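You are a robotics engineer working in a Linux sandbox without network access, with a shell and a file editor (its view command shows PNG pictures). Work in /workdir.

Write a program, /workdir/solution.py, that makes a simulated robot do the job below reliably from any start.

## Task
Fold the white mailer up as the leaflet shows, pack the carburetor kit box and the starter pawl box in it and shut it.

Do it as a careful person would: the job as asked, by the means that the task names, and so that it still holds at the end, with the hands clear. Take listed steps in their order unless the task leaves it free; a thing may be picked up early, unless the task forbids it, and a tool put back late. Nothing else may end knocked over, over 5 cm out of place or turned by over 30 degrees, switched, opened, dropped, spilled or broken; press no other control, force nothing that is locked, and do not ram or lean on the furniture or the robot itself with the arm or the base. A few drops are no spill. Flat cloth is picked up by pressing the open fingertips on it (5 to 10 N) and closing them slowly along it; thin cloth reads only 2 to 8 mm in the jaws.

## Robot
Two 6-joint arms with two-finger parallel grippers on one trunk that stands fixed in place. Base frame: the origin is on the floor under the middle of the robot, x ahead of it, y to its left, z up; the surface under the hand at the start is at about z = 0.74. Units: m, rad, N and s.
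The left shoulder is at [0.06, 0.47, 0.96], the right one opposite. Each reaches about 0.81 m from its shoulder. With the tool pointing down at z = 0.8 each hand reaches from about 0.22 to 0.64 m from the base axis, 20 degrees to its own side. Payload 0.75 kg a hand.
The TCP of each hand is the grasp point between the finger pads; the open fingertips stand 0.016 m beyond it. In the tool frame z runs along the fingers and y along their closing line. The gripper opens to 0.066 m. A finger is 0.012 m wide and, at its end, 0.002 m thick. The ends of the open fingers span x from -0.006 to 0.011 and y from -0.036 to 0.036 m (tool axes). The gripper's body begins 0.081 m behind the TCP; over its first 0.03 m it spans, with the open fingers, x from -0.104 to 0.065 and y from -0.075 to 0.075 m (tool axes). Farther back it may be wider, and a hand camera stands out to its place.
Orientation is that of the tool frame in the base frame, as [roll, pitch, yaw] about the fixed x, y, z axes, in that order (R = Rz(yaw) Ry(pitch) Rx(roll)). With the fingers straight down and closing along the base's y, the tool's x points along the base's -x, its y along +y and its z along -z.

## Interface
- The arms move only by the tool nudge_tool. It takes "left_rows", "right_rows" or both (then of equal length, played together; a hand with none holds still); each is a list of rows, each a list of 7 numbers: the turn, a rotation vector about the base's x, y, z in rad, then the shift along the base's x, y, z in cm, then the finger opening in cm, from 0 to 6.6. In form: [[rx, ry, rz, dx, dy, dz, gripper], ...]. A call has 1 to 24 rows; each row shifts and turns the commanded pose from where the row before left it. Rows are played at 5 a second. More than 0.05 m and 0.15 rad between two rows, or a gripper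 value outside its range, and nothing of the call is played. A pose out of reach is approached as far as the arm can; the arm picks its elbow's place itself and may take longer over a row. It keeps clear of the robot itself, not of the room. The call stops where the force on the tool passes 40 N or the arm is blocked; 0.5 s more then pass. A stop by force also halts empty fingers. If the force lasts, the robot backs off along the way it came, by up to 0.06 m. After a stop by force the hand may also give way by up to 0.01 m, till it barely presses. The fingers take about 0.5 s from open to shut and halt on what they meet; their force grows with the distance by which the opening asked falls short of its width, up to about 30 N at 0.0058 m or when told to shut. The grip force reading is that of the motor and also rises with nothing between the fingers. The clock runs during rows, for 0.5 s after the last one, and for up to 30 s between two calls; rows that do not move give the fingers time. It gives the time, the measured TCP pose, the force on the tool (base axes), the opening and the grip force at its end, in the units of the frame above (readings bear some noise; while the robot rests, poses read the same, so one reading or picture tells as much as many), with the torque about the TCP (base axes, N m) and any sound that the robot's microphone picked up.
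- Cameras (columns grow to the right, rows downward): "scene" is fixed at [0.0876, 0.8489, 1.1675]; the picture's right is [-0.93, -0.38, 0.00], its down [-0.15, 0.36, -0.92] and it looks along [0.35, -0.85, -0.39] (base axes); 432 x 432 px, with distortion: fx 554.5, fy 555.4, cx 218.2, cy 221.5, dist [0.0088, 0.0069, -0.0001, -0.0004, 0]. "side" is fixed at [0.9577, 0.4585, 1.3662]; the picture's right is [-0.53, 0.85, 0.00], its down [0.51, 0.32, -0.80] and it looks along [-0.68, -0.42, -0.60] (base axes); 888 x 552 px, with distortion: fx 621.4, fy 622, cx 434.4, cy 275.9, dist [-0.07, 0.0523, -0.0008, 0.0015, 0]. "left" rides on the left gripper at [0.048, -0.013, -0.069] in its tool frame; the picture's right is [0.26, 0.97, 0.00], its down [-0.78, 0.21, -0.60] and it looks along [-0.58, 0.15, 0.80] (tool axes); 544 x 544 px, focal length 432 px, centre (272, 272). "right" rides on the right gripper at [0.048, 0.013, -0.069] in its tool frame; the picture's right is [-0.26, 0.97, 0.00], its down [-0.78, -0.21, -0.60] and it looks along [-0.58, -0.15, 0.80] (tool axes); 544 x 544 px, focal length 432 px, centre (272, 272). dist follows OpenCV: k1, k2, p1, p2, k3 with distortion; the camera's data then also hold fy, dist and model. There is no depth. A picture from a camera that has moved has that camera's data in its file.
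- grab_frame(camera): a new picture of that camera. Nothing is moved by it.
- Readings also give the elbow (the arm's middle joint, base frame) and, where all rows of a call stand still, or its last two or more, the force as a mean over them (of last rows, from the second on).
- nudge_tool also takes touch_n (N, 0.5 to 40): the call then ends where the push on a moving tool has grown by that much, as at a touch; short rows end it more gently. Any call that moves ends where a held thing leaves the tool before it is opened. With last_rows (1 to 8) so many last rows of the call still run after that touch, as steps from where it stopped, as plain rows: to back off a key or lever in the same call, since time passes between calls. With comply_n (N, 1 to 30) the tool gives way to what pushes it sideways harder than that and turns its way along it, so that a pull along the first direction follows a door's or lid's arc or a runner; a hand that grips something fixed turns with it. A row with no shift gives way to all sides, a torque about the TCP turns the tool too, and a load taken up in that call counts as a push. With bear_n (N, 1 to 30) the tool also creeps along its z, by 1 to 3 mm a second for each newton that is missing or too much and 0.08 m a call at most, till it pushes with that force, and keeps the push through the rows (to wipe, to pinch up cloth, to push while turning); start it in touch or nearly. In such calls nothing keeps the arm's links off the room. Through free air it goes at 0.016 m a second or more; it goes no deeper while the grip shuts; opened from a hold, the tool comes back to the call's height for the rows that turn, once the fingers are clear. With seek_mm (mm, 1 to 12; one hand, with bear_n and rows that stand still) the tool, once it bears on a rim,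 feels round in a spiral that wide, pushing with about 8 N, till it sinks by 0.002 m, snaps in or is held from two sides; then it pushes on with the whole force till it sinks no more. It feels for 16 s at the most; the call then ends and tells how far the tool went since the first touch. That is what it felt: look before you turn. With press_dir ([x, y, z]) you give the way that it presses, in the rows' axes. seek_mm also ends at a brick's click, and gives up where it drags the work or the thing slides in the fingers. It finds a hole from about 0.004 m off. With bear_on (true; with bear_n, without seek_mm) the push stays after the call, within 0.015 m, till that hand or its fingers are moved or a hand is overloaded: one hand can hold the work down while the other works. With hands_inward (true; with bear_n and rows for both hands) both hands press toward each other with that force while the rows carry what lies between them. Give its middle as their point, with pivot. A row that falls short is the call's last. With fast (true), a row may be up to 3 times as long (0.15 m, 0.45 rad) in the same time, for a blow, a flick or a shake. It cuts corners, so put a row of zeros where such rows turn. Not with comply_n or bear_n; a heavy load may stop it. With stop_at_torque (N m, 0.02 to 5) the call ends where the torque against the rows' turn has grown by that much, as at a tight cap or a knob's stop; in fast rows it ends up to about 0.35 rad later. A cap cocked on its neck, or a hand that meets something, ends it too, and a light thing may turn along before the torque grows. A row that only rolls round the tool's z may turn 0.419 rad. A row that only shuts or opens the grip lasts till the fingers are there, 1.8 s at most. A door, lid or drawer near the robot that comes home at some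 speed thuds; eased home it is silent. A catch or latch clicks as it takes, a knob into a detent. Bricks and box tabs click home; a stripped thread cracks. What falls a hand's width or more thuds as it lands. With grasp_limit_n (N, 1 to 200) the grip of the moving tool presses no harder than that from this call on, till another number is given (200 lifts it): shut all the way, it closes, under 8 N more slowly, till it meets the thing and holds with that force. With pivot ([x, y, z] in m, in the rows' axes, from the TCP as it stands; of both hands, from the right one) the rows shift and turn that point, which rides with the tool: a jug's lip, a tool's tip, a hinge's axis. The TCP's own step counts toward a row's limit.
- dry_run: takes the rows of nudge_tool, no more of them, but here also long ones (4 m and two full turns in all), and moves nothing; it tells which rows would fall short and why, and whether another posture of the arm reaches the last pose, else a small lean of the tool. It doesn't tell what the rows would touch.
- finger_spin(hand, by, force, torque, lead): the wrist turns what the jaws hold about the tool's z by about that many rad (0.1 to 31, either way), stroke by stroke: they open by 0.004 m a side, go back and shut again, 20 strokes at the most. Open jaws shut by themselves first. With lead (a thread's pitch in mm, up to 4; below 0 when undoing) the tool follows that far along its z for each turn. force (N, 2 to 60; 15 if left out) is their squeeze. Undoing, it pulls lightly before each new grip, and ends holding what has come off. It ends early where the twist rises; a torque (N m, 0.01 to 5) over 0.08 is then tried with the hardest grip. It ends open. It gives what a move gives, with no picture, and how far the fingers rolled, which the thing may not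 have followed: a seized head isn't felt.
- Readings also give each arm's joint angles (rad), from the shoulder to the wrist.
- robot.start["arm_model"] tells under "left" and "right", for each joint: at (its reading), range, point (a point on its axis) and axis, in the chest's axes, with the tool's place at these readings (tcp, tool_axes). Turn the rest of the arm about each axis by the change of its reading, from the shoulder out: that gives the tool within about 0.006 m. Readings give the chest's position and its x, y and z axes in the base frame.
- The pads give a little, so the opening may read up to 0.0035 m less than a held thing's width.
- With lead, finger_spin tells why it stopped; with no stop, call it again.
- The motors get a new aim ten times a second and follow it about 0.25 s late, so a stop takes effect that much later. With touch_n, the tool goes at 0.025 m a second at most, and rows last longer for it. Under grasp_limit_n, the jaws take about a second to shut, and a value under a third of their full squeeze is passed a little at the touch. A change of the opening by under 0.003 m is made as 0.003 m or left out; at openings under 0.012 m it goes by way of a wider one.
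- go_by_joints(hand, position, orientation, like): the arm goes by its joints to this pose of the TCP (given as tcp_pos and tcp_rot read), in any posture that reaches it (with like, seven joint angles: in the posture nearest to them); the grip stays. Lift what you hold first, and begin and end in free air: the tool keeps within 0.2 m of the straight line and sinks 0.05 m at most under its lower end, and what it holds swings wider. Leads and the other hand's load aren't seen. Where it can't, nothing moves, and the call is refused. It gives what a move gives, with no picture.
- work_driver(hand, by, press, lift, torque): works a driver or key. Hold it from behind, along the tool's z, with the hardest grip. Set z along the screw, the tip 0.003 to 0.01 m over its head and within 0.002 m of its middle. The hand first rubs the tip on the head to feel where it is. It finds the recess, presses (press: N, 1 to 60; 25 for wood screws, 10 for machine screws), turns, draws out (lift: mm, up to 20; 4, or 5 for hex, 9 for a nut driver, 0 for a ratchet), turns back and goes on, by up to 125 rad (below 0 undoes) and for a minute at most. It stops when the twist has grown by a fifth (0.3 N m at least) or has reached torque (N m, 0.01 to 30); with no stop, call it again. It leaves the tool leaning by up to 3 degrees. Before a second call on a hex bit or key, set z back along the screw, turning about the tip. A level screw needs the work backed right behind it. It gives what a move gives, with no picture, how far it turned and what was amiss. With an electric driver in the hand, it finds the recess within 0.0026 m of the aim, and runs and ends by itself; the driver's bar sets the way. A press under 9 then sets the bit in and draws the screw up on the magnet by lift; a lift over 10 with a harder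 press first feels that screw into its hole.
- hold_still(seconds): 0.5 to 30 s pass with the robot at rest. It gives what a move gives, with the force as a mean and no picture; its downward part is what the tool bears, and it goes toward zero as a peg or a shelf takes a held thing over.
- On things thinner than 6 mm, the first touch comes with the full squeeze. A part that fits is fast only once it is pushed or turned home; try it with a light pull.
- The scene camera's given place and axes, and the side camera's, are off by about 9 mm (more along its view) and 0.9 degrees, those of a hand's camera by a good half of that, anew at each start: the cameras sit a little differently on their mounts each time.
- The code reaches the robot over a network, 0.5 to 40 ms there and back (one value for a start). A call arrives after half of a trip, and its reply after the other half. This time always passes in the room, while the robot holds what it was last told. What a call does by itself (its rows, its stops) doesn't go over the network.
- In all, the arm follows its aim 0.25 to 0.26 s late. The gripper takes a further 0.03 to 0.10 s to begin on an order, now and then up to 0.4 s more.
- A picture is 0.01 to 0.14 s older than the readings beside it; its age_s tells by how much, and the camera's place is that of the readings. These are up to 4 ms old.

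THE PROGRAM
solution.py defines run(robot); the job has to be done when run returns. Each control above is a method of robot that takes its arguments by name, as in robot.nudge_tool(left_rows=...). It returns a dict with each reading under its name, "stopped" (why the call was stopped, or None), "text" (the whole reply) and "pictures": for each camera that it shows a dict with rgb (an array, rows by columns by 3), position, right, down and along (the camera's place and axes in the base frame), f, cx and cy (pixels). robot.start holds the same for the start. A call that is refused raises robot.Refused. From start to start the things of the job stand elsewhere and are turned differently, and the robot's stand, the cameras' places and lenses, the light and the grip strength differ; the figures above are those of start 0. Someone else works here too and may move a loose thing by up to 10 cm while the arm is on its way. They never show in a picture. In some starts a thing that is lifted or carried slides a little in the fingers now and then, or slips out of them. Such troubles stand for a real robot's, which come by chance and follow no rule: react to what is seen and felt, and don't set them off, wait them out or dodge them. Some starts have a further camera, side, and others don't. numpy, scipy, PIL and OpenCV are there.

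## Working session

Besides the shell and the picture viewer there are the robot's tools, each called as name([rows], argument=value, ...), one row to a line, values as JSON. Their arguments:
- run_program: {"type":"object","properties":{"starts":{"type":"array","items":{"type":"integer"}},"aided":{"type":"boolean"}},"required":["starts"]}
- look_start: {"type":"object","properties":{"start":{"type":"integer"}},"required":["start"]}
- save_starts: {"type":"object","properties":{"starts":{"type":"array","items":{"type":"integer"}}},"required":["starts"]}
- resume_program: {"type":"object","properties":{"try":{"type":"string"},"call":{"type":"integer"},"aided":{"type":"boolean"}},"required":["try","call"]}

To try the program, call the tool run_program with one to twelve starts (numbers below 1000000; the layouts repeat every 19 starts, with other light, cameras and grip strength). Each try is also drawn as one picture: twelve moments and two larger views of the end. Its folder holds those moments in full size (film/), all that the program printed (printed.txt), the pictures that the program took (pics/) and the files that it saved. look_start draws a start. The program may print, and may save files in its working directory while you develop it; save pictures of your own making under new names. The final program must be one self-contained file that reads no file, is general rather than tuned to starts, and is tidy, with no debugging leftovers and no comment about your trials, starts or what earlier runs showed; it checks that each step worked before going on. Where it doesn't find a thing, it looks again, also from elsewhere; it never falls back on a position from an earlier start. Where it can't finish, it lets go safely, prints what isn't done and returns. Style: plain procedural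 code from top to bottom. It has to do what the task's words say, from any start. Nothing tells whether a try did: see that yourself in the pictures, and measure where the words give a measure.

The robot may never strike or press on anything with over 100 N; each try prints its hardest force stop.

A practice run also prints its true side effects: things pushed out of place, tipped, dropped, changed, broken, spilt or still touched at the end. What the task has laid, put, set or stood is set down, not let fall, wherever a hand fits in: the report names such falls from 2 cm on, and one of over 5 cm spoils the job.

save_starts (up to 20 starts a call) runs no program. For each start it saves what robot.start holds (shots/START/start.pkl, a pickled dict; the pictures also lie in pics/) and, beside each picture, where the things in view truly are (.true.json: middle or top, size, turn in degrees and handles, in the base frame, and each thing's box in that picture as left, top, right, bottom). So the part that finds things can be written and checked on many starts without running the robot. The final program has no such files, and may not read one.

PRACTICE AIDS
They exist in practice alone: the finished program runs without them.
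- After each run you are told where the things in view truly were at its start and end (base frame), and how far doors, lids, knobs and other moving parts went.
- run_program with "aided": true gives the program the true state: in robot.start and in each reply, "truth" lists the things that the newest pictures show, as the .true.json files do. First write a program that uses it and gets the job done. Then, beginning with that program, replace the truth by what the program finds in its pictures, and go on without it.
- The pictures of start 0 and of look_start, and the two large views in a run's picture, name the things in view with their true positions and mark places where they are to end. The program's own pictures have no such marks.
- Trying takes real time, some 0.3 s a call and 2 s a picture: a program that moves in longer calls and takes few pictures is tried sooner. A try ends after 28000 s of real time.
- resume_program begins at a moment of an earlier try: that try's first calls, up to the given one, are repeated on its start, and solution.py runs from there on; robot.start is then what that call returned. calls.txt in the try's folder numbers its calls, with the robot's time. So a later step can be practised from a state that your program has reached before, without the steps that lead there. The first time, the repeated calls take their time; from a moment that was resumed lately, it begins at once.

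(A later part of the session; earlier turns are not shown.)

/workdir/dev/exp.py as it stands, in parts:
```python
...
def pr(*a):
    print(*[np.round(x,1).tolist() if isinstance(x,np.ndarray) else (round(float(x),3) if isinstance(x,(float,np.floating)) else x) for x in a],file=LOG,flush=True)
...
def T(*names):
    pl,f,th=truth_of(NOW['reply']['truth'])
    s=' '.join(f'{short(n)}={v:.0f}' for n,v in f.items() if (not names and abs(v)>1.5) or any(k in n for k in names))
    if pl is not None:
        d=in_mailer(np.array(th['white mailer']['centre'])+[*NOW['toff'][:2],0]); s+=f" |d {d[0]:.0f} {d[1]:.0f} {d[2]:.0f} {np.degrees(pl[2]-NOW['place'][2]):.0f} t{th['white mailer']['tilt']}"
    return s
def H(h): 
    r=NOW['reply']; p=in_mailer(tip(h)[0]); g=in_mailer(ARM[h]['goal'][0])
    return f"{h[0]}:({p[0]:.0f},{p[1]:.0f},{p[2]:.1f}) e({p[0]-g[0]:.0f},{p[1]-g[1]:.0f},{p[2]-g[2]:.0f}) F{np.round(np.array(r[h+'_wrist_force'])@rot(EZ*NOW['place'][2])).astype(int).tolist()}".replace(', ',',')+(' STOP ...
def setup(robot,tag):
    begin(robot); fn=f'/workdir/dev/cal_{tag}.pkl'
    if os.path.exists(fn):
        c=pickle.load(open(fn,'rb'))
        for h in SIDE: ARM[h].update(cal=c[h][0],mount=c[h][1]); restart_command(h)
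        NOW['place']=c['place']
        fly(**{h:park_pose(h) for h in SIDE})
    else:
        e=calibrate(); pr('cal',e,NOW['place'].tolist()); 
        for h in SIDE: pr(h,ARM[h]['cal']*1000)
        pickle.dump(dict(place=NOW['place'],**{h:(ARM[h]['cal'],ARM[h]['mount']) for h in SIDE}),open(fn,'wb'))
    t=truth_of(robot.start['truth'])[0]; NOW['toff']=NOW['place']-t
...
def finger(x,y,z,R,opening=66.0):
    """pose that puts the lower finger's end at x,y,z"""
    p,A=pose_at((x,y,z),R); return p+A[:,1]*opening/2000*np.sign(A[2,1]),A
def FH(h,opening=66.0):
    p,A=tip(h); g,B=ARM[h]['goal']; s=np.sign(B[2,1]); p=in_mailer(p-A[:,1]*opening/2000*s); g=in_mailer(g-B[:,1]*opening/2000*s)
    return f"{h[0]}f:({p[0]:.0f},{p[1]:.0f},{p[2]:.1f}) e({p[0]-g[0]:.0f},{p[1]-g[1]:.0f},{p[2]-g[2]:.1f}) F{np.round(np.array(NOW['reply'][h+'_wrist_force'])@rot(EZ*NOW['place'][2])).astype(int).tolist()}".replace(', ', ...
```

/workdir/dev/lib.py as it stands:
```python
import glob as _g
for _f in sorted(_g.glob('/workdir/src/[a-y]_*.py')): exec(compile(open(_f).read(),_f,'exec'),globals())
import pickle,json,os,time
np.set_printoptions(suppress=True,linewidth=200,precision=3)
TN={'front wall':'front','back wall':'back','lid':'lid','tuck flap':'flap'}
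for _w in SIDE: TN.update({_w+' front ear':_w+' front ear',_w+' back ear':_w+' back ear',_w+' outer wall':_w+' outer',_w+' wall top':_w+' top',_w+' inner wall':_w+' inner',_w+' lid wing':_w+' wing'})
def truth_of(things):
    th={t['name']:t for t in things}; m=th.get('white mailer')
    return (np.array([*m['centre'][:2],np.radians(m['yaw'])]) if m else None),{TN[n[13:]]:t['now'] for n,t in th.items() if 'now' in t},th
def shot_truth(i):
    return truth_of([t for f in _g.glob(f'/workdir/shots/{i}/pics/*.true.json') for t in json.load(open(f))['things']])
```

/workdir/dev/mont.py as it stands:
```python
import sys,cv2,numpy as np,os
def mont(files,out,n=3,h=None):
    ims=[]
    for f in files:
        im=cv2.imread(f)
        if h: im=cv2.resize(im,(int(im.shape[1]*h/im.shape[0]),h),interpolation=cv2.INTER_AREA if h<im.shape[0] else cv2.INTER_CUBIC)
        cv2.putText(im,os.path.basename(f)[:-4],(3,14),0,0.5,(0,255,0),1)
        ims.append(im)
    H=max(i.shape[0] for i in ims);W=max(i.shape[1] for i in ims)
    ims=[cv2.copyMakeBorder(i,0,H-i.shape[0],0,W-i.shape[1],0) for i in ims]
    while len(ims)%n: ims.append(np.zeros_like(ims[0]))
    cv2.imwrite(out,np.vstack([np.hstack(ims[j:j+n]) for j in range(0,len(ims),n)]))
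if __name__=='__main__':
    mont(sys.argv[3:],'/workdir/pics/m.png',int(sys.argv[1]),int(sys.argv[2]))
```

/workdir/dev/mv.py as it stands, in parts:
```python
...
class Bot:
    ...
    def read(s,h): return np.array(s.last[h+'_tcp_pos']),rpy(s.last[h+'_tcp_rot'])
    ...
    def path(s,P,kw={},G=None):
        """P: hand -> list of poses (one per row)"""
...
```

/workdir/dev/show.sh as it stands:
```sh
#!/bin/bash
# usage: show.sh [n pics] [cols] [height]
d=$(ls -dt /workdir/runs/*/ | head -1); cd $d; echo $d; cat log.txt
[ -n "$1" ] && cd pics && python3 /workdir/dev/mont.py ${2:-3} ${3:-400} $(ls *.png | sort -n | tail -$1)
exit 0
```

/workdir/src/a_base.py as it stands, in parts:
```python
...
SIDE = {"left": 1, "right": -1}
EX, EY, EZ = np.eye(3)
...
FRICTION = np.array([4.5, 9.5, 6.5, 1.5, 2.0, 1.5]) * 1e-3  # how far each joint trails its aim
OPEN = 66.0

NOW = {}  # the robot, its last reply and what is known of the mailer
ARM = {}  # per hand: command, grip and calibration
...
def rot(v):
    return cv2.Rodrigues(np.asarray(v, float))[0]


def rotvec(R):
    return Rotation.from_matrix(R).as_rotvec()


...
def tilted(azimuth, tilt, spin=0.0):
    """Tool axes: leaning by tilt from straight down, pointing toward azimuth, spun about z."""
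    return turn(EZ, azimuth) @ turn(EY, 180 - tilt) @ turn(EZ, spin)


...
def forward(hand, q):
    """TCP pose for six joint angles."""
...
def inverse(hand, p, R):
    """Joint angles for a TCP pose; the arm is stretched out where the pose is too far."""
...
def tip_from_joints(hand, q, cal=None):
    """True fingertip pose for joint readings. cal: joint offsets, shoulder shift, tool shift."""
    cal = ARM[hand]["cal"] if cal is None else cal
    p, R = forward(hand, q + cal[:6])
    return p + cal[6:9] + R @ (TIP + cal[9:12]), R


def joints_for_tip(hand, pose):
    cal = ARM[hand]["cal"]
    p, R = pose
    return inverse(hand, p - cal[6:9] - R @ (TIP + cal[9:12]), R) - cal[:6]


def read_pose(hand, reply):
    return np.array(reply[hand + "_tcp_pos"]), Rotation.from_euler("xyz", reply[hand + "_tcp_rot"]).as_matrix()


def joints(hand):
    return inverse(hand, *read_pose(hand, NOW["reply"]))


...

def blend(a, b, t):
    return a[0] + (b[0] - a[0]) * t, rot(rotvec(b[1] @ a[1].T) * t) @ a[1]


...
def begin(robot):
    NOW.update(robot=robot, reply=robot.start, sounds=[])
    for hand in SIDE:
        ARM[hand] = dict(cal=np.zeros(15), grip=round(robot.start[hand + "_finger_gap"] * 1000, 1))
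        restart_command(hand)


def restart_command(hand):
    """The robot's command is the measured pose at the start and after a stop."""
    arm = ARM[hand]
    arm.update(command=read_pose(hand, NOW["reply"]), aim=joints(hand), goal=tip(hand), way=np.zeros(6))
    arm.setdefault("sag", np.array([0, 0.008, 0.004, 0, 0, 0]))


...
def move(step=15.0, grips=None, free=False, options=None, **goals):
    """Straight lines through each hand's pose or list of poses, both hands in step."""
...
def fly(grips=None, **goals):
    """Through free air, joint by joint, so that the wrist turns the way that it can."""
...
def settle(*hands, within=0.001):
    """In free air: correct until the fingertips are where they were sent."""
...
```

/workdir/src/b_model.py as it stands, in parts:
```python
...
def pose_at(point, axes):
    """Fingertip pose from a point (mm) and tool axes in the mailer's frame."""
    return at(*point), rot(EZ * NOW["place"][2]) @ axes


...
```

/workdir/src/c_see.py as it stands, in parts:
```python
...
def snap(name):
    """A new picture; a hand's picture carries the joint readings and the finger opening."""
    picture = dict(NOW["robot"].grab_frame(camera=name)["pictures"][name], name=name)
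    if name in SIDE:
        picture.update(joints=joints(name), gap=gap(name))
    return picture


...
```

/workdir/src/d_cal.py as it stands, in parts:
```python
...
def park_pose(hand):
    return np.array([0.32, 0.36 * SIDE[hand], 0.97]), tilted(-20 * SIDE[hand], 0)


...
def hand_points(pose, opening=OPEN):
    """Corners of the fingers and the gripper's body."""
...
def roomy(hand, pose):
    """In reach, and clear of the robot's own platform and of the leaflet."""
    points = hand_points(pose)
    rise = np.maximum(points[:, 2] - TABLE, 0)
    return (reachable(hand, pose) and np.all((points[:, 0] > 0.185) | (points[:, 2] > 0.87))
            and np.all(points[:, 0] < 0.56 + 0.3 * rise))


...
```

```bash
cd /workdir; python3 - <<'E'
s=open('src/a_base.py').read()
s=s.replace('''OPEN = 66.0
''','''STIFFNESS = np.array([43.0, 265.0, 227.0, 78.0, 37.0, 10.4])  # of each joint, N m / rad
OPEN = 66.0
''')
s=s.replace('''def blend(a, b, t):''','''def jacobian(hand, q):
    return np.array([tip_from_joints(hand, q + step)[0] - tip_from_joints(hand, q - step)[0]
                     for step in np.eye(6) * 1e-4]).T / 2e-4


def pressed(hand, pose, force):
    """The pose to aim at, so that the soft arm pushes with this force on something at that pose."""
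    q = joints_for_tip(hand, pose)
    return tip_from_joints(hand, q + jacobian(hand, q).T @ force / STIFFNESS)


def blend(a, b, t):''')
open('src/a_base.py','w').write(s)
E
cat >> dev/exp.py <<'E'

import copy
class Proxy:
    def __init__(s,robot,n=0): s.r=robot; s.start=robot.start; s.Refused=robot.Refused; s.n=n; s.log=[]
    def __getattr__(s,name):
        f=getattr(s.r,name)
        def g(**k):
            s.n+=1; r=f(**k)
            if name=='nudge_tool':
                s.log.append(({h:ARM[h]['command'] for h in SIDE},{a:b for a,b in r.items() if a not in('pictures','truth')}))
                snd=[l for l in r['text'].split('\n') if 'sound' in l.lower() or 'click' in l.lower()]
                if snd: pr('SOUND',snd)
                if r['stopped']: pr('STOPPED',r['stopped'][:100])
            if 'truth' in r: NOW['truth']=r['truth']
            return r
        return g
def ck(name):
    pr('CK',name,NOW['robot'].n,'t',NOW['reply']['t'])
    pickle.dump((NOW['robot'].n,{k:v for k,v in NOW.items() if k not in('robot','views')},ARM),open(f'/workdir/dev/ck_{name}.pkl','wb'))
def resume(robot,name):
    n,now,arm=pickle.load(open(f'/workdir/dev/ck_{name}.pkl','rb'))
    NOW.update(now); ARM.update(arm); NOW['robot']=Proxy(robot,n)
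def dump(): pickle.dump((NOW['robot'].log,ARM),open('calls.pkl','wb'))
def FM(f): return rot(EZ*NOW['place'][2])@np.array(f,float)
E
sed -i "s/    begin(robot); fn=/    begin(Proxy(robot)); fn=/; s/truth_of(NOW\['reply'\]\['truth'\])/truth_of(NOW['truth'])/" dev/exp.py
cat > solution.py <<'E'
import sys
sys.path.insert(0,'/workdir/dev')
from exp import *
def run(robot):
    setup(robot,'15')
    L=tilted(10,35,0)
    R=tilted(180,30,90)
    Y=25
    fly(grips={'left':0},left=pose_at((-40,0,40),L),right=finger(237,Y,15,R))
    settle('left','right'); pr(H('left'),FH('right'))
    snap('side')
    move(step=5,free=True,left=pose_at((-40,0,9),L),right=finger(237,Y,7,R)); pr(H('left'),FH('right'))
    move(step=5,left=pressed('left',pose_at((-40,0,5.5),L),FM([0,0,-8]))); pr(H('left'),T())
    def go(x,z,f,step=4): move(step=step,right=pressed('right',finger(x,Y,z,R),FM(f))); pr(x,z,FH('right'),T())
    go(237,1.1,[0,0,-1.5])
    go(231.5,1.1,[-2,0,-1.5])
    go(231.5,1.1,[-3.5,0,-1])
    go(231.5,2.5,[-2,0,0])
    for a in (10,20,30,45,60,75):
        c,s=np.cos(np.radians(a)),np.sin(np.radians(a))
        go(160+71.5*c,1.4+71.5*s,[-2*c,0,-2*s])
    snap('side')
    go(230,80,[0,0,0],10)
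    NOW['reply']=NOW['robot'].hold_still(seconds=10); pr(T())
    go(230,40,[0,0,0],10)
    for x in (190,170,150,130,110):
        go(x,40,[0,0,0],5); go(x+25,45,[0,0,0],10)
    NOW['reply']=NOW['robot'].hold_still(seconds=20); pr(T())
    snap('side')
    dump()
E
```

```text
(no output)
```

run_program(starts=[15], aided=true)

```text
start 15: the program ran to its end; ended at 78 s after 34 calls; force stops 0; side effects: parts mailer is still touched; picture: runs/011_start15/film.png
truly, at the start (base frame, m): white mailer middle [0.347, -0.027, 0.741], turned -86.0 degrees; carburetor kit box middle [0.329, 0.338, 0.749], turned 42.0 degrees; white mailer inside top [0.351, -0.026, 0.743], turned -86.0 degrees; starter pawl box middle [0.292, -0.367, 0.75], turned -39.0 degrees; white mailer right wall top middle [0.358, -0.187, 0.741], turned to -0.0 degrees (shut 90.0, open 0.0); white mailer right outer wall middle [0.356, -0.149, 0.741], turned to -0.0 degrees (shut 90.0, open 0.0); white mailer right inner wall middle [0.361, -0.224, 0.741], turned to -0.0 degrees (shut 90.0, open 0.0); white mailer right back ear middle [0.439, -0.128, 0.741], turned to 0.0 degrees (shut 90.0, open 0.0); white mailer right front ear middle [0.27, -0.14, 0.741], turned to -0.0 degrees (shut 90.0, open 0.0); white mailer right lid wing middle [0.523, -0.117, 0.741], turned to 0.0 degrees (shut 90.0, open 0.0); white mailer left wall top middle [0.335, 0.134, 0.741], turned to -0.0 degrees (shut 90.0, open 0.0); white mailer left inner wall middle [0.333, 0.171, 0.741], turned to -0.0 degrees (shut 90.0, open 0.0); white mailer left outer wall middle [0.338, 0.096, 0.741], turned to -0.0 degrees (shut 90.0, open 0.0); white mailer back wall middle [0.433, -0.02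, 0.741], turned to -0.0 degrees (shut 90.0, open 0.0); white mailer left front ear middle [0.255, 0.075, 0.741], turned to -0.0 degrees (shut 90.0, open 0.0); white mailer front wall middle [0.261, -0.033, 0.741], turned to 0.0 degrees (shut 90.0, open 0.0)
truly, at the end (base frame, m): white mailer middle [0.347, -0.027, 0.741], turned -86.0 degrees; carburetor kit box middle [0.329, 0.338, 0.749], turned 42.0 degrees; white mailer inside top [0.351, -0.027, 0.743], turned -86.0 degrees; starter pawl box middle [0.292, -0.367, 0.75], turned -39.0 degrees; white mailer right outer wall middle [0.357, -0.15, 0.742], turned to 0.0 degrees (shut 90.0, open 0.0); white mailer left outer wall middle [0.338, 0.096, 0.741], turned to 0.0 degrees (shut 90.0, open 0.0); white mailer right wall top middle [0.359, -0.187, 0.742], turned to 0.9 degrees (shut 90.0, open 0.0); white mailer right back ear middle [0.44, -0.128, 0.742], turned to 0.0 degrees (shut 90.0, open 0.0); white mailer front wall middle [0.262, -0.033, 0.742], turned to 0.0 degrees (shut 90.0, open 0.0); white mailer back wall middle [0.433, -0.02, 0.741], turned to 0.0 degrees (shut 90.0, open 0.0); white mailer left front ear middle [0.255, 0.074, 0.742], turned to 0.0 degrees (shut 90.0, open 0.0); white mailer left back ear middle [0.424, 0.087, 0.742], turned to 0.0 degrees (shut 90.0, open 0.0); white mailer right inner wall middle [0.362, -0.224, 0.743], turned to 1.0 degrees (shut 90.0, open 0.0); white mailer left wall top middle [0.335, 0.134, 0.741], turned to -0.0 degrees (shut 90.0, open 0.0); white mailer right front ear middle [0.271, -0.141, 0.742], turned to 0.0 degrees (shut 90.0, open 0.0); white mailer left inner wall middle [0.333, 0.17, 0.741], turned to -0.0 degrees (shut 90.0, open 0.0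)
truly, parts that move: white mailer right wall top turns from 90 (shut) to 0 (open) degrees: -0 at the start, -0 to 1.8 on the way, 0.9 at the end; white mailer right outer wall turns from 90 (shut) to 0 (open) degrees: -0 at the start, -0 to 2.1 on the way, 0 at the end; white mailer right inner wall turns from 90 (shut) to 0 (open) degrees: -0 at the start, -0 to 1.6 on the way, 1 at the end; white mailer right back ear turns from 90 (shut) to 0 (open) degrees: 0 at the start, 0 to 0 on the way, 0 at the end; white mailer right front ear turns from 90 (shut) to 0 (open) degrees: -0 at the start, -0 to -0 on the way, 0 at the end; white mailer right lid wing turns from 90 (shut) to 0 (open) degrees: 0 at the start, 0 to 0 on the way, 0 at the end; white mailer left wall top turns from 90 (shut) to 0 (open) degrees: -0 at the start, -0 to -0 on the way, -0 at the end; white mailer left inner wall turns from 90 (shut) to 0 (open) degrees: -0 at the start, -0 to -0 on the way, -0 at the end
```

```bash
cd /workdir; dev/show.sh 2 2 500
```

```text
/workdir/runs/011_start15/
l:(-39,-1,40.6) e(1,-1,1) F[4,2,-2] rf:(237,24,14.1) e(-0,-1,-0.9) F[-2,4,-3]
l:(-41,1,13.1) e(-1,1,4) F[-4,-3,4] rf:(238,26,7.9) e(1,1,0.9) F[2,-4,3]
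l:(-41,1,6.3) e(5,6,12) F[-1,0,10]  |d 0 0 1 0 t0
237 1.1 rf:(238,25,1.0) e(0,1,1.1) F[4,-8,12]  |d 0 0 1 0 t0
231.5 1.1 rf:(237,25,1.1) e(11,4,0.5) F[13,-8,16]  |d 0 0 1 0 t0
231.5 1.1 rf:(231,25,1.3) e(10,6,-0.3) F[8,-5,2]  |d 0 0 1 0 t0
231.5 2.5 rf:(231,25,1.5) e(6,3,-1.7) F[3,-1,-2]  |d 0 0 1 0 t0
230.414 13.816 rf:(231,26,10.7) e(6,5,-3.5) F[3,3,-6] RI=2 RT=2 RO=2 |d 0 0 1 0 t0
227.188 25.854 rf:(223,22,23.7) e(1,0,-2.2) F[1,0,-4]  |d 0 0 1 0 t0
221.921 37.15 rf:(218,22,34.7) e(1,-0,-2.2) F[1,0,-4]  |d 0 0 1 0 t0
210.558 51.958 rf:(207,23,50.0) e(0,1,-1.2) F[1,1,-4]  |d 0 0 1 0 t0
195.75 63.321 rf:(194,23,58.6) e(1,1,-3.4) F[0,0,-5]  |d 0 0 1 0 t0
178.506 70.464 rf:(179,23,65.5) e(1,-0,-3.3) F[1,0,-3]  |d 0 0 1 0 t0
230 80 rf:(231,28,79.1) e(1,3,-0.9) F[-3,5,-3]  |d 0 0 1 0 t0
 |d 0 0 1 0 t0
230 40 rf:(232,27,40.1) e(2,2,0.1) F[-1,2,2]  |d 0 0 1 0 t0
190 40 rf:(190,26,37.7) e(0,1,-2.3) F[3,-4,1]  |d 0 0 1 0 t0
215 45 rf:(216,26,43.4) e(1,1,-1.6) F[-4,5,-4]  |d 0 0 1 0 t0
170 40 rf:(170,26,38.1) e(-0,1,-1.9) F[4,-5,1]  |d 0 0 1 0 t0
195 45 rf:(195,26,42.4) e(0,1,-2.6) F[-3,5,-3]  |d 0 0 1 0 t0
150 40 rf:(151,25,37.0) e(1,0,-3.0) F[4,-4,2]  |d 0 0 1 0 t0
175 45 rf:(176,25,41.3) e(1,-0,-3.7) F[-3,5,-3]  |d 0 0 1 0 t0
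130 40 rf:(132,24,36.5) e(2,-1,-3.5) F[3,-4,2]  |d 0 0 1 0 t0
155 45 rf:(156,25,41.0) e(1,0,-4.0) F[-3,5,-3]  |d 0 0 1 0 t0
110 40 rf:(111,25,35.6) e(1,0,-4.4) F[3,-4,2]  |d 0 0 1 0 t0
135 45 rf:(136,24,40.2) e(1,-1,-4.8) F[-5,5,-4]  |d 0 0 1 0 t0
 |d 0 0 1 0 t0
```

```bash
cd /workdir; cat > dev/kp.py <<'E'
from lib import *
import sys
log,arm=pickle.load(open(sys.argv[1],'rb'))
for h in ('right',):
    D=[];Tq=[]
    for cmd,r in log:
        q=inverse(h,*read_pose(h,r)); qc=inverse(h,*cmd[h])
        J=np.zeros((6,6)); p,R=forward(h,q)
        for i in range(6):
            d=np.zeros(6); d[i]=1e-5; p2,R2=forward(h,q+d); J[:3,i]=(p2-p)/1e-5; J[3:,i]=rotvec(R2@R.T)/1e-5
        w=np.r_[r[h+'_wrist_force'],r[h+'_torque']]
        D.append(qc-q); Tq.append(-J.T@w)
    D=np.array(D);Tq=np.array(Tq)
    for d,t in list(zip(D,Tq))[2:14]: print((d*1000).round(1),t.round(2))
    for i in range(6):
        A=np.c_[D[:,i],np.ones(len(D))]; x=np.linalg.lstsq(A,Tq[:,i],rcond=None)[0]; print(i,x,np.std(A@x-Tq[:,i]))
E
cd dev; python3 kp.py ../runs/011_start15/calls.pkl
```

```text
[ -3.1  24.8 -28.5 -17.9  -0.9   6.3] [-0.4   0.19 -1.01  0.12 -0.67 -0.04]
[ -2.9  22.3 -25.  -13.5   0.5   9.8] [-0.42 -0.47 -1.83  0.32 -0.75  0.03]
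[ -3.1   1.5 -13.7 -16.    2.4   9. ] [ 0.22 -0.46  1.24 -0.16  0.69  0.04]
[ -1.6  23.6 -28.7 -19.2  -0.1  11.1] [-0.26  0.28 -1.38  0.24 -0.75 -0.  ]
[ -1.3  23.1 -27.6 -18.4  -0.6  10.4] [-0.6   0.31 -1.18  0.17 -0.8   0.01]
[ 10.7  24.5 -25.4 -17.6  -7.5  11.6] [-0.09  2.68 -1.8   0.36 -1.4  -0.12]
[ 40.2  26.2 -31.7 -14.6  -5.3  17.3] [ 2.88  3.78 -1.98  0.93 -0.8  -0.13]
[ 34.5  12.3 -25.5  -6.5   4.1  10.3] [ 1.81 -0.6  -2.66  0.92 -0.01  0.03]
[ 15.5  -0.9 -23.5 -18.6   3.   22.6] [ 0.89 -1.05 -1.05  0.44  0.33 -0.01]
[ 25.2  -6.8 -20.4 -26.4   8.9  26.5] [ 1.76 -1.86 -0.32  0.47  1.17  0.03]
[  8.9  -2.2 -26.6 -22.    4.7  16. ] [ 0.29 -1.48 -0.84  0.33  0.31  0.07]
[  9.   -1.7 -27.  -19.1   4.4  14.6] [ 0.19 -1.41 -0.76  0.31  0.27  0.08]
0 [58.824 -0.103] 0.39486770805943977
1 [64.746 -0.79 ] 0.8594873202614308
2 [97.618  1.621] 0.9166577455350068
3 [4.297 0.229] 0.33758219536147616
4 [17.91  -0.043] 0.7684320235017763
5 [ 2.107 -0.029] 0.05589314992150358
```

```bash
cd /workdir/dev; python3 - <<'E'
from lib import *
log,arm=pickle.load(open('../runs/011_start15/calls.pkl','rb'))
h='right'
for k,(cmd,r) in enumerate(log[:16]):
    q=inverse(h,*read_pose(h,r)); qc=inverse(h,*cmd[h])
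    print(k,r['t'],((qc-q)*1000).round(1),np.array(r[h+'_wrist_force']),np.array(r[h+'_torque']), ((cmd[h][0]-read_pose(h,r)[0])*1000).round(1))
print(log[8][1]['text'])
E
```

```text
0 2.4 [  6.7  -6.8  21.7 -17.5 -17.   10.5] [4.7 2.8 1.4] [-0.07  0.05 -0.1 ] [-2.1 -2.3 -4.5]
1 6.4 [ -0.5  24.6 -14.6  -3.8  -5.3  -3.2] [-1.1  0.2  2.5] [0.03 0.09 0.07] [ 2.5 -0.2 -6.9]
2 7.4 [ -3.1  24.8 -28.5 -17.9  -0.9   6.3] [-3.1 -1.   2.2] [-0.01  0.11  0.02] [ 7.1  0.1 -4.8]
3 8.3 [ -2.9  22.3 -25.  -13.5   0.5   9.8] [-4.5 -1.9  0.9] [ 0.06 -0.01  0.03] [ 6.1  0.2 -4.3]
4 9.2 [ -3.1   1.5 -13.7 -16.    2.4   9. ] [ 4.1  2.  -3.2] [0.   0.01 0.05] [ 4.6 -0.3  1.5]
5 11.2 [ -1.6  23.6 -28.7 -19.2  -0.1  11.1] [-4.1 -2.1  3. ] [0.   0.06 0.03] [ 6.8  0.6 -4.4]
6 12.6 [ -1.3  23.1 -27.6 -18.4  -0.6  10.4] [-3.9 -1.   2.8] [-0.01  0.06  0.05] [ 6.5  0.6 -4.4]
7 13.6 [ 10.7  24.5 -25.4 -17.6  -7.5  11.6] [-7.9 -4.9 12. ] [-0.45  0.13 -0.07] [ 3.7  3.7 -5.8]
8 14.9 [ 40.2  26.2 -31.7 -14.6  -5.3  17.3] [ -6.7 -13.3  16.3] [-0.62  0.32  0.03] [-1.3 14.9 -5. ]
9 15.8 [ 34.5  12.3 -25.5  -6.5   4.1  10.3] [-4.4 -8.4  1.8] [-0.19 -0.14 -0.05] [-1.5 14.5  0.1]
10 16.8 [ 15.5  -0.9 -23.5 -18.6   3.   22.6] [-0.4 -2.9 -1.8] [-0.2  -0.01 -0.02] [4.3 7.6 4.4]
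11 17.9 [ 25.2  -6.8 -20.4 -26.4   8.9  26.5] [ 3.3 -2.9 -5.7] [-0.13 -0.1  -0.02] [ 0.2 10.4  6. ]
12 19.2 [  8.9  -2.2 -26.6 -22.    4.7  16. ] [ 0.1 -0.8 -3.9] [-0.03 -0.13  0.  ] [6.5 5.7 5.8]
13 20.4 [  9.   -1.7 -27.  -19.1   4.4  14.6] [ 0.2 -0.5 -3.8] [ 0.   -0.13  0.02] [6.5 5.9 6. ]
14 22.0 [  6.5  -3.1 -18.4  -8.7   0.1   2.9] [ 1.2 -0.6 -3.5] [-0.01 -0.02  0.02] [5.  4.6 5.3]
15 23.5 [  6.5  -5.3 -24.8 -14.7   8.9  15.1] [-0.5  0.  -4.8] [-0.02 -0.09 -0.02] [5.3 5.6 7.9]
t: 14.9
left_tcp_pos: [0.3519, 0.0278, 0.766]
left_tcp_rot: [-3.086, 0.63, 1.995]
left_wrist_force: [-0.5, 2.1, 9.9]
left_torque: [-0.05, -0.03, -0.01]
left_finger_gap: 0.0
left_grip_force: 20.2
left_joint angles: [0.918, 0.654, 0.0, 1.815, 1.232, 0.199, -1.414]
left_elbow: [0.1998, 0.2879, 1.1619]
right_tcp_pos: [0.3928, -0.2431, 0.7709]
right_tcp_rot: [2.621, 0.022, -3.129]
right_wrist_force: [-6.7, -13.3, 16.3]
right_torque: [-0.62, 0.32, 0.03]
right_finger_gap: 0.0659
right_grip_force: 0.2
right_joint angles: [0.368, 0.487, 0.0, 2.089, 0.986, 0.583, -0.497]
right_elbow: [0.2401, -0.4, 1.1969]
right joints allow a turn about the tool's z of: [3.491, -2.443]
chest position: [-0.0004, -0.0001, 0.9599]
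chest axes: [[1.0, 0.0, 0.0004], [0.0, 1.0, 0.0001], [-0.0004, -0.0001, 1.0]]
```

```bash
cd /workdir; cat >> dev/exp.py <<'E'
def hold(s): NOW['reply']=NOW['robot'].hold_still(seconds=s)
def EH(side='right'):
    f=truth_of(NOW['truth'])[1]; a=np.radians(np.cumsum([f.get(side+' '+n,np.nan) for n in('outer','top','inner')]))
    return f"edge {88.2+np.cos(a)@[69.1,6.8,67.4]:.1f},{np.sin(a)@[69.1,6.8,67.4]:.1f}"
E
cat > solution.py <<'E'
import sys
sys.path.insert(0,'/workdir/dev')
from exp import *
def run(robot):
    setup(robot,'15')
    L=tilted(10,20,0)
    R=tilted(180,30,90)
    Y=25
    fly(grips={'left':0},left=pose_at((-40,0,40),L),right=finger(245,Y,15,R))
    settle('left','right')
    snap('side')
    move(step=5,free=True,left=pose_at((-40,0,9),L),right=finger(245,Y,7,R)); pr(H('left'),FH('right'))
    for z in (4,2,0,-2,-4,-6,-9,-12):
        move(step=5,left=pose_at((-40,0,z),L),right=finger(245,Y,z,R)); hold(1); pr(z,H('left'),FH('right'))
    move(right=finger(245,Y,15,R))
    for tilt,over in ((5,4),(5,10),(15,4),(30,4),(45,4),(45,10),(55,4)):
        R=tilted(180,tilt,90); c=2.3*np.sin(np.radians(tilt))
        pr('tilt',tilt,over)
        def go(x,z,step=4,free=False): move(step=step,free=free,right=finger(x,Y,z,R)); pr(' ',x,z,FH('right'),EH())
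        move(free=True,right=[finger(240,Y,20,R),finger(236,Y,12,R)])
        move(free=True,step=3,right=finger(234.5,Y,6,R))
        go(234.5,c-1)
        go(231.5-over,c-0.5)
        hold(3); pr('  held',FH('right'),EH())
        go(229-over,22,step=5)
        hold(2); pr('  held',FH('right'),EH(),T())
        move(right=finger(245,Y,22,R))
    dump()
E
```

```text
(no output)
```

run_program(starts=[15], aided=true)

```text
start 15: the program ran to its end; ended at 120 s after 80 calls; force stops 1, the hardest at 44 N; side effects: parts mailer is still touched; picture: runs/012_start15/film.png
truly, at the start (base frame, m): white mailer middle [0.347, -0.027, 0.741], turned -86.0 degrees; carburetor kit box middle [0.329, 0.338, 0.749], turned 42.0 degrees; white mailer inside top [0.351, -0.026, 0.743], turned -86.0 degrees; starter pawl box middle [0.292, -0.367, 0.75], turned -39.0 degrees; white mailer right wall top middle [0.358, -0.187, 0.741], turned to -0.0 degrees (shut 90.0, open 0.0); white mailer right outer wall middle [0.356, -0.149, 0.741], turned to -0.0 degrees (shut 90.0, open 0.0); white mailer right inner wall middle [0.361, -0.224, 0.741], turned to -0.0 degrees (shut 90.0, open 0.0); white mailer right back ear middle [0.439, -0.128, 0.741], turned to 0.0 degrees (shut 90.0, open 0.0); white mailer right front ear middle [0.27, -0.14, 0.741], turned to -0.0 degrees (shut 90.0, open 0.0); white mailer right lid wing middle [0.523, -0.117, 0.741], turned to 0.0 degrees (shut 90.0, open 0.0); white mailer left wall top middle [0.335, 0.134, 0.741], turned to -0.0 degrees (shut 90.0, open 0.0); white mailer left inner wall middle [0.333, 0.171, 0.741], turned to -0.0 degrees (shut 90.0, open 0.0); white mailer left outer wall middle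 [0.338, 0.096, 0.741], turned to -0.0 degrees (shut 90.0, open 0.0); white mailer back wall middle [0.433, -0.02, 0.741], turned to -0.0 degrees (shut 90.0, open 0.0); white mailer left front ear middle [0.255, 0.075, 0.741], turned to -0.0 degrees (shut 90.0, open 0.0); white mailer front wall middle [0.261, -0.033, 0.741], turned to 0.0 degrees (shut 90.0, open 0.0)
truly, at the end (base frame, m): white mailer middle [0.352, -0.017, 0.741], turned -86.0 degrees; carburetor kit box middle [0.329, 0.338, 0.749], turned 42.0 degrees; white mailer inside top [0.356, -0.017, 0.743], turned -86.0 degrees; starter pawl box middle [0.292, -0.367, 0.75], turned -39.0 degrees; white mailer right inner wall middle [0.366, -0.214, 0.742], turned to -0.0 degrees (shut 90.0, open 0.0); white mailer front wall middle [0.267, -0.023, 0.742], turned to 0.0 degrees (shut 90.0, open 0.0); white mailer back wall middle [0.438, -0.011, 0.741], turned to -0.0 degrees (shut 90.0, open 0.0); white mailer left outer wall middle [0.344, 0.106, 0.741], turned to -0.0 degrees (shut 90.0, open 0.0); white mailer right wall top middle [0.363, -0.177, 0.742], turned to 0.0 degrees (shut 90.0, open 0.0); white mailer left front ear middle [0.261, 0.085, 0.742], turned to 0.0 degrees (shut 90.0, open 0.0); white mailer left back ear middle [0.429, 0.096, 0.742], turned to 0.0 degrees (shut 90.0, open 0.0); white mailer left wall top middle [0.341, 0.144, 0.741], turned to 0.0 degrees (shut 90.0, open 0.0); white mailer right outer wall middle [0.361, -0.14, 0.742], turned to 0.4 degrees (shut 90.0, open 0.0); white mailer right front ear middle [0.275, -0.13, 0.742], turned to 0.0 degrees (shut 90.0, open 0.0); white mailer right back ear middle [0.444, -0.119, 0.742], turned to 0.0 degrees (shut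 90.0, open 0.0); white mailer left inner wall middle [0.339, 0.18, 0.741], turned to -0.0 degrees (shut 90.0, open 0.0)
truly, parts that move: white mailer right wall top turns from 90 (shut) to 0 (open) degrees: -0 at the start, -0 to -0 on the way, 0 at the end; white mailer right outer wall turns from 90 (shut) to 0 (open) degrees: -0 at the start, -0 to 0.5 on the way, 0.4 at the end; white mailer right inner wall turns from 90 (shut) to 0 (open) degrees: -0 at the start, -0 to -0 on the way, -0 at the end; white mailer right back ear turns from 90 (shut) to 0 (open) degrees: 0 at the start, 0 to 0 on the way, 0 at the end; white mailer right front ear turns from 90 (shut) to 0 (open) degrees: -0 at the start, -0 to -0 on the way, 0 at the end; white mailer right lid wing turns from 90 (shut) to 0 (open) degrees: 0 at the start, 0 to 0 on the way, 0 at the end; white mailer left wall top turns from 90 (shut) to 0 (open) degrees: -0 at the start, -0 to -0 on the way, 0 at the end; white mailer left inner wall turns from 90 (shut) to 0 (open) degrees: -0 at the start, -0 to -0 on the way, -0 at the end
```

```bash
cd /workdir; dev/show.sh
```

```text
/workdir/runs/012_start15/
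l:(-39,-2,14.7) e(1,-2,6) F[-3,-2,3] rf:(246,25,6.8) e(1,-0,-0.2) F[2,-4,3]
4 l:(-38,1,4.8) e(2,1,1) F[-3,-3,3] rf:(244,25,2.5) e(-1,0,-1.5) F[0,-3,3]
2 l:(-37,1,4.7) e(3,1,3) F[-4,-3,6] rf:(244,26,1.0) e(-1,1,-1.0) F[1,-4,4]
0 l:(-36,2,4.6) e(4,2,5) F[-5,-4,7] rf:(244,26,0.8) e(-1,1,0.8) F[4,-7,11]
-2 l:(-36,2,4.4) e(4,2,6) F[-6,-4,9] rf:(243,26,0.8) e(-2,1,2.8) F[5,-8,16]
-4 l:(-35,2,4.6) e(5,2,9) F[-6,-4,9] rf:(243,27,0.6) e(-2,2,4.6) F[7,-9,20]
-6 l:(-34,3,4.4) e(6,3,10) F[-7,-4,11] rf:(243,27,0.5) e(-2,2,6.5) F[7,-10,25]
-9 l:(-32,5,4.3) e(8,5,13) F[-9,-5,16] rf:(244,27,0.3) e(-1,2,9.3) F[10,-15,32]
STOPPED stopped in row 1 (right hand): the force on the tool passed its limit at 44 N (the readings are from
-12 l:(-31,4,5.0) e(0,-0,0) F[0,0,0] rf:(244,26,1.0) e(-0,0,0.1) F[2,-2,4]
tilt 5 4
  234.5 -0.8 rf:(235,24,2.9) e(0,-1,3.7) F[1,1,13] edge 231.5,0.0
  227.5 -0.3 rf:(232,25,3.1) e(4,0,3.4) F[5,-4,6] edge 231.5,0.0
  held rf:(231,26,3.1) e(3,1,3.4) F[3,-3,6] edge 231.5,0.0
  225 22 rf:(226,23,21.0) e(1,-2,-1.0) F[1,0,-4] edge 231.5,0.0
  held rf:(225,23,21.8) e(0,-2,-0.2) F[1,0,-4] edge 231.5,0.0  |d 2 5 2 0 t0
tilt 5 10
  234.5 -0.8 rf:(235,26,0.2) e(0,1,1.0) F[0,1,4] edge 231.5,0.0
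  221.5 -0.3 rf:(226,27,0.3) e(5,2,0.6) F[5,-5,2] edge 231.5,0.0
  held rf:(225,27,0.3) e(3,2,0.6) F[3,-5,4] edge 231.5,0.0
  219 22 rf:(220,24,19.4) e(1,-1,-2.6) F[0,1,-4] edge 231.5,1.3
  held rf:(220,24,20.2) e(1,-1,-1.8) F[1,1,-4] edge 231.5,1.3  |d -9 6 2 0 t0
tilt 15 4
  234.5 -0.405 rf:(234,25,1.0) e(-0,-0,1.4) F[2,-4,3] edge 231.5,1.3
  227.5 0.095 rf:(233,25,0.6) e(5,0,0.5) F[5,-5,5] edge 231.5,1.3
  held rf:(231,26,0.6) e(4,1,0.6) F[5,-4,4] edge 231.5,1.3
  225 22 rf:(224,22,19.3) e(-1,-3,-2.7) F[1,1,-5] edge 231.5,1.3
  held rf:(224,23,19.9) e(-1,-2,-2.1) F[-1,0,-4] edge 231.5,1.3  |d -9 6 2 0 t0
tilt 30 4
  234.5 0.15 rf:(234,25,1.1) e(-0,-0,1.0) F[2,-6,8] edge 231.5,1.3
  227.5 0.65 rf:(232,27,1.3) e(5,2,0.7) F[8,-7,10] edge 231.5,1.3
  held rf:(231,27,1.2) e(3,2,0.6) F[5,-5,7] edge 231.5,1.3
  225 22 rf:(225,25,20.6) e(-0,0,-1.4) F[0,0,-4] edge 231.5,1.3
  held rf:(224,25,21.2) e(-1,0,-0.8) F[0,0,-4] edge 231.5,1.3  |d -9 6 1 0 t0
tilt 45 4
  234.5 0.626 rf:(234,25,1.4) e(-1,0,0.7) F[1,-6,6] edge 231.5,1.3
  227.5 1.126 rf:(232,28,1.5) e(4,3,0.4) F[6,-7,8] edge 231.5,1.3
  held rf:(230,28,1.7) e(3,3,0.5) F[4,-4,6] edge 231.5,1.3
  225 22 rf:(225,26,21.2) e(0,1,-0.8) F[1,4,-5] edge 231.5,1.3
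  held rf:(225,26,21.3) e(0,1,-0.7) F[0,4,-5] edge 231.5,1.3  |d -9 6 1 0 t0
tilt 45 10
  234.5 0.626 rf:(235,26,1.6) e(0,1,1.0) F[1,-2,2] edge 231.5,1.3
  221.5 1.126 rf:(229,28,1.7) e(8,3,0.6) F[3,-3,2] edge 231.5,1.3
  held rf:(223,25,1.6) e(1,-0,0.5) F[2,-3,3] edge 231.5,1.3
  219 22 rf:(220,24,20.7) e(1,-1,-1.3) F[0,3,-6] edge 231.5,1.0
  held rf:(220,24,21.1) e(1,-1,-0.9) F[-1,3,-5] edge 231.5,1.0  |d -10 6 2 0 t0
tilt 55 4
  234.5 0.884 rf:(234,25,1.6) e(-0,0,0.8) F[1,-6,7] edge 231.5,1.0
  227.5 1.384 rf:(233,28,1.5) e(6,3,0.1) F[6,-3,4] edge 231.5,1.0
  held rf:(232,28,1.7) e(5,3,0.3) F[4,-3,5] edge 231.5,1.0
  225 22 rf:(227,26,19.2) e(2,1,-2.8) F[0,5,-6] edge 231.5,1.0
  held rf:(226,26,19.4) e(1,1,-2.6) F[0,4,-5] edge 231.5,1.0  |d -10 6 1 0 t0
```

```bash
cd /workdir/dev; python3 - <<'E'
from lib import *
log,arm=pickle.load(open('../runs/012_start15/calls.pkl','rb'))
for h in SIDE:
  for k,(cmd,r) in list(enumerate(log))[5:13]:
    q=inverse(h,*read_pose(h,r)); qc=inverse(h,*cmd[h])
    J=np.zeros((6,6)); p,R=forward(h,q)
    for i in range(6):
        d=np.zeros(6); d[i]=1e-5; p2,R2=forward(h,q+d); J[:3,i]=(p2-p)/1e-5; J[3:,i]=rotvec(R2@R.T)/1e-5
    w=np.r_[r[h+'_wrist_force'],r[h+'_torque']]
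    print(h[0],k,((qc-q)*1000).round(1),(-J.T@w).round(2),q.round(2))
E
```

```text
l 5 [ 11.5  13.  -14.5 -46.4 -18.2  44.7] [-0.3   0.75 -0.61 -0.02 -0.57 -0.03] [ 0.96  0.68  1.6   0.3   0.51 -0.46]
l 6 [  7.3  11.2 -17.3 -56.  -18.1  58.7] [-1.    1.21 -1.16 -0.09 -1.07  0.  ] [ 0.96  0.71  1.59  0.3   0.49 -0.47]
l 7 [  7.9  15.3 -18.6 -58.9 -16.   60. ] [-0.09  2.06 -1.14 -0.   -1.15 -0.04] [ 0.96  0.71  1.59  0.31  0.48 -0.47]
l 8 [  7.6  18.  -16.3 -54.6 -18.1  55.4] [-0.18  2.33 -0.63 -0.04 -0.91 -0.04] [ 0.96  0.71  1.59  0.3   0.48 -0.47]
l 9 [  8.7  20.9 -16.2 -58.4 -16.7  58.9] [-0.25  3.82 -0.14 -0.07 -0.96 -0.04] [ 0.96  0.71  1.58  0.31  0.47 -0.48]
l 10 [  9.   24.4 -15.6 -58.9 -18.9  59.3] [-0.36  3.83 -0.05 -0.15 -0.93 -0.07] [ 0.96  0.71  1.58  0.31  0.47 -0.48]
l 11 [  8.9  27.2 -13.1 -59.4 -21.3  59.2] [ 0.03  5.01  0.44 -0.11 -0.83 -0.08] [ 0.96  0.71  1.58  0.31  0.47 -0.48]
l 12 [  8.9  30.   -9.8 -60.3 -20.2  57.9] [-0.42  7.05  0.94 -0.23 -1.01 -0.06] [ 0.96  0.72  1.58  0.32  0.46 -0.48]
r 5 [  2.1  24.3 -27.6 -11.2   1.2   3.8] [-0.13  0.35 -1.3   0.23 -0.7  -0.02] [ 0.35  0.46  2.11  0.96  0.59 -0.5 ]
r 6 [  3.8  19.7 -28.6 -24.6   3.5  14. ] [-0.14  0.5  -1.42  0.23 -0.83 -0.03] [ 0.35  0.48  2.1   0.99  0.59 -0.53]
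r 7 [  4.8  19.6 -26.5 -24.9   0.1  17.4] [-0.26  0.61 -1.28  0.22 -0.78 -0.04] [ 0.35  0.48  2.1   1.    0.59 -0.54]
r 8 [  5.9  24.6 -26.8 -23.5  -2.9  14.6] [ 0.14  3.   -1.06  0.15 -1.22 -0.19] [ 0.35  0.48  2.1   1.    0.59 -0.54]
r 9 [  6.7  28.8 -25.4 -21.3  -7.8   8.7] [ 0.43  4.38 -0.99  0.13 -1.45 -0.32] [ 0.35  0.48  2.1   1.    0.59 -0.54]
r 10 [  8.8  34.  -28.  -26.4  -9.8  10.5] [ 0.64  5.48 -0.73  0.03 -1.58 -0.39] [ 0.34  0.48  2.1   1.02  0.59 -0.55]
r 11 [  9.5  39.1 -27.9 -20.6 -14.4   5.7] [ 0.87  6.37 -1.15  0.13 -1.92 -0.48] [ 0.34  0.49  2.1   1.02  0.59 -0.56]
r 12 [ 14.   46.8 -30.4 -21.7 -22.6   8. ] [ 1.03  7.98 -2.45  0.46 -2.78 -0.53] [ 0.34  0.49  2.1   1.03  0.59 -0.57]
```

```bash
cd /workdir; cat > solution.py <<'E'
import sys
sys.path.insert(0,'/workdir/dev')
from exp import *
def run(robot):
    begin(Proxy(robot))
    rng=np.random.default_rng(1)
    for h in SIDE:
        pr(h,robot.start[h+'_tcp_pos'],robot.start[h+'_tcp_rot'])
        p,R=park_pose(h)
        r=NOW['reply']=robot.go_by_joints(hand=h,position=[float(v) for v in p],orientation=[float(v) for v in Rotation.from_matrix(R).as_euler('xyz')])
        pr(r['t'],r['text'][:300].replace('\n',' | '))
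        restart_command(h); ARM[h]['command']=(p,R)
        pr(h,(inverse(h,p,R)-joints(h))*1000)
    ways=[]
    def rec(): ways.append((len(NOW['robot'].log)-1,{h:ARM[h]['way'].copy() for h in SIDE},{h:ARM[h]['goal'] for h in SIDE}))
    for k in range(30):
        g={}
        for h,s in SIDE.items():
            while True:
                p=np.array([rng.uniform(.25,.52),s*rng.uniform(0.12,0.36),rng.uniform(.83,.92)])
                pose=(p,tilted(-s*rng.uniform(30,110),rng.uniform(0,50),rng.choice([0,90,-90])))
                if roomy(h,pose) and (hand_points(pose)[:,1]*s).min()>0.03: break
            g[h]=pose
        fly(**g); rec()
        for j in range(2):
            move(step=5,free=True,**{h:(ARM[h]['goal'][0]+rng.normal(size=3)*[0.012,0.012,0.012],ARM[h]['goal'][1]) for h in SIDE}); rec()
    dump(); pickle.dump(ways,open('ways.pkl','wb'))
E
```

```text
(no output)
```

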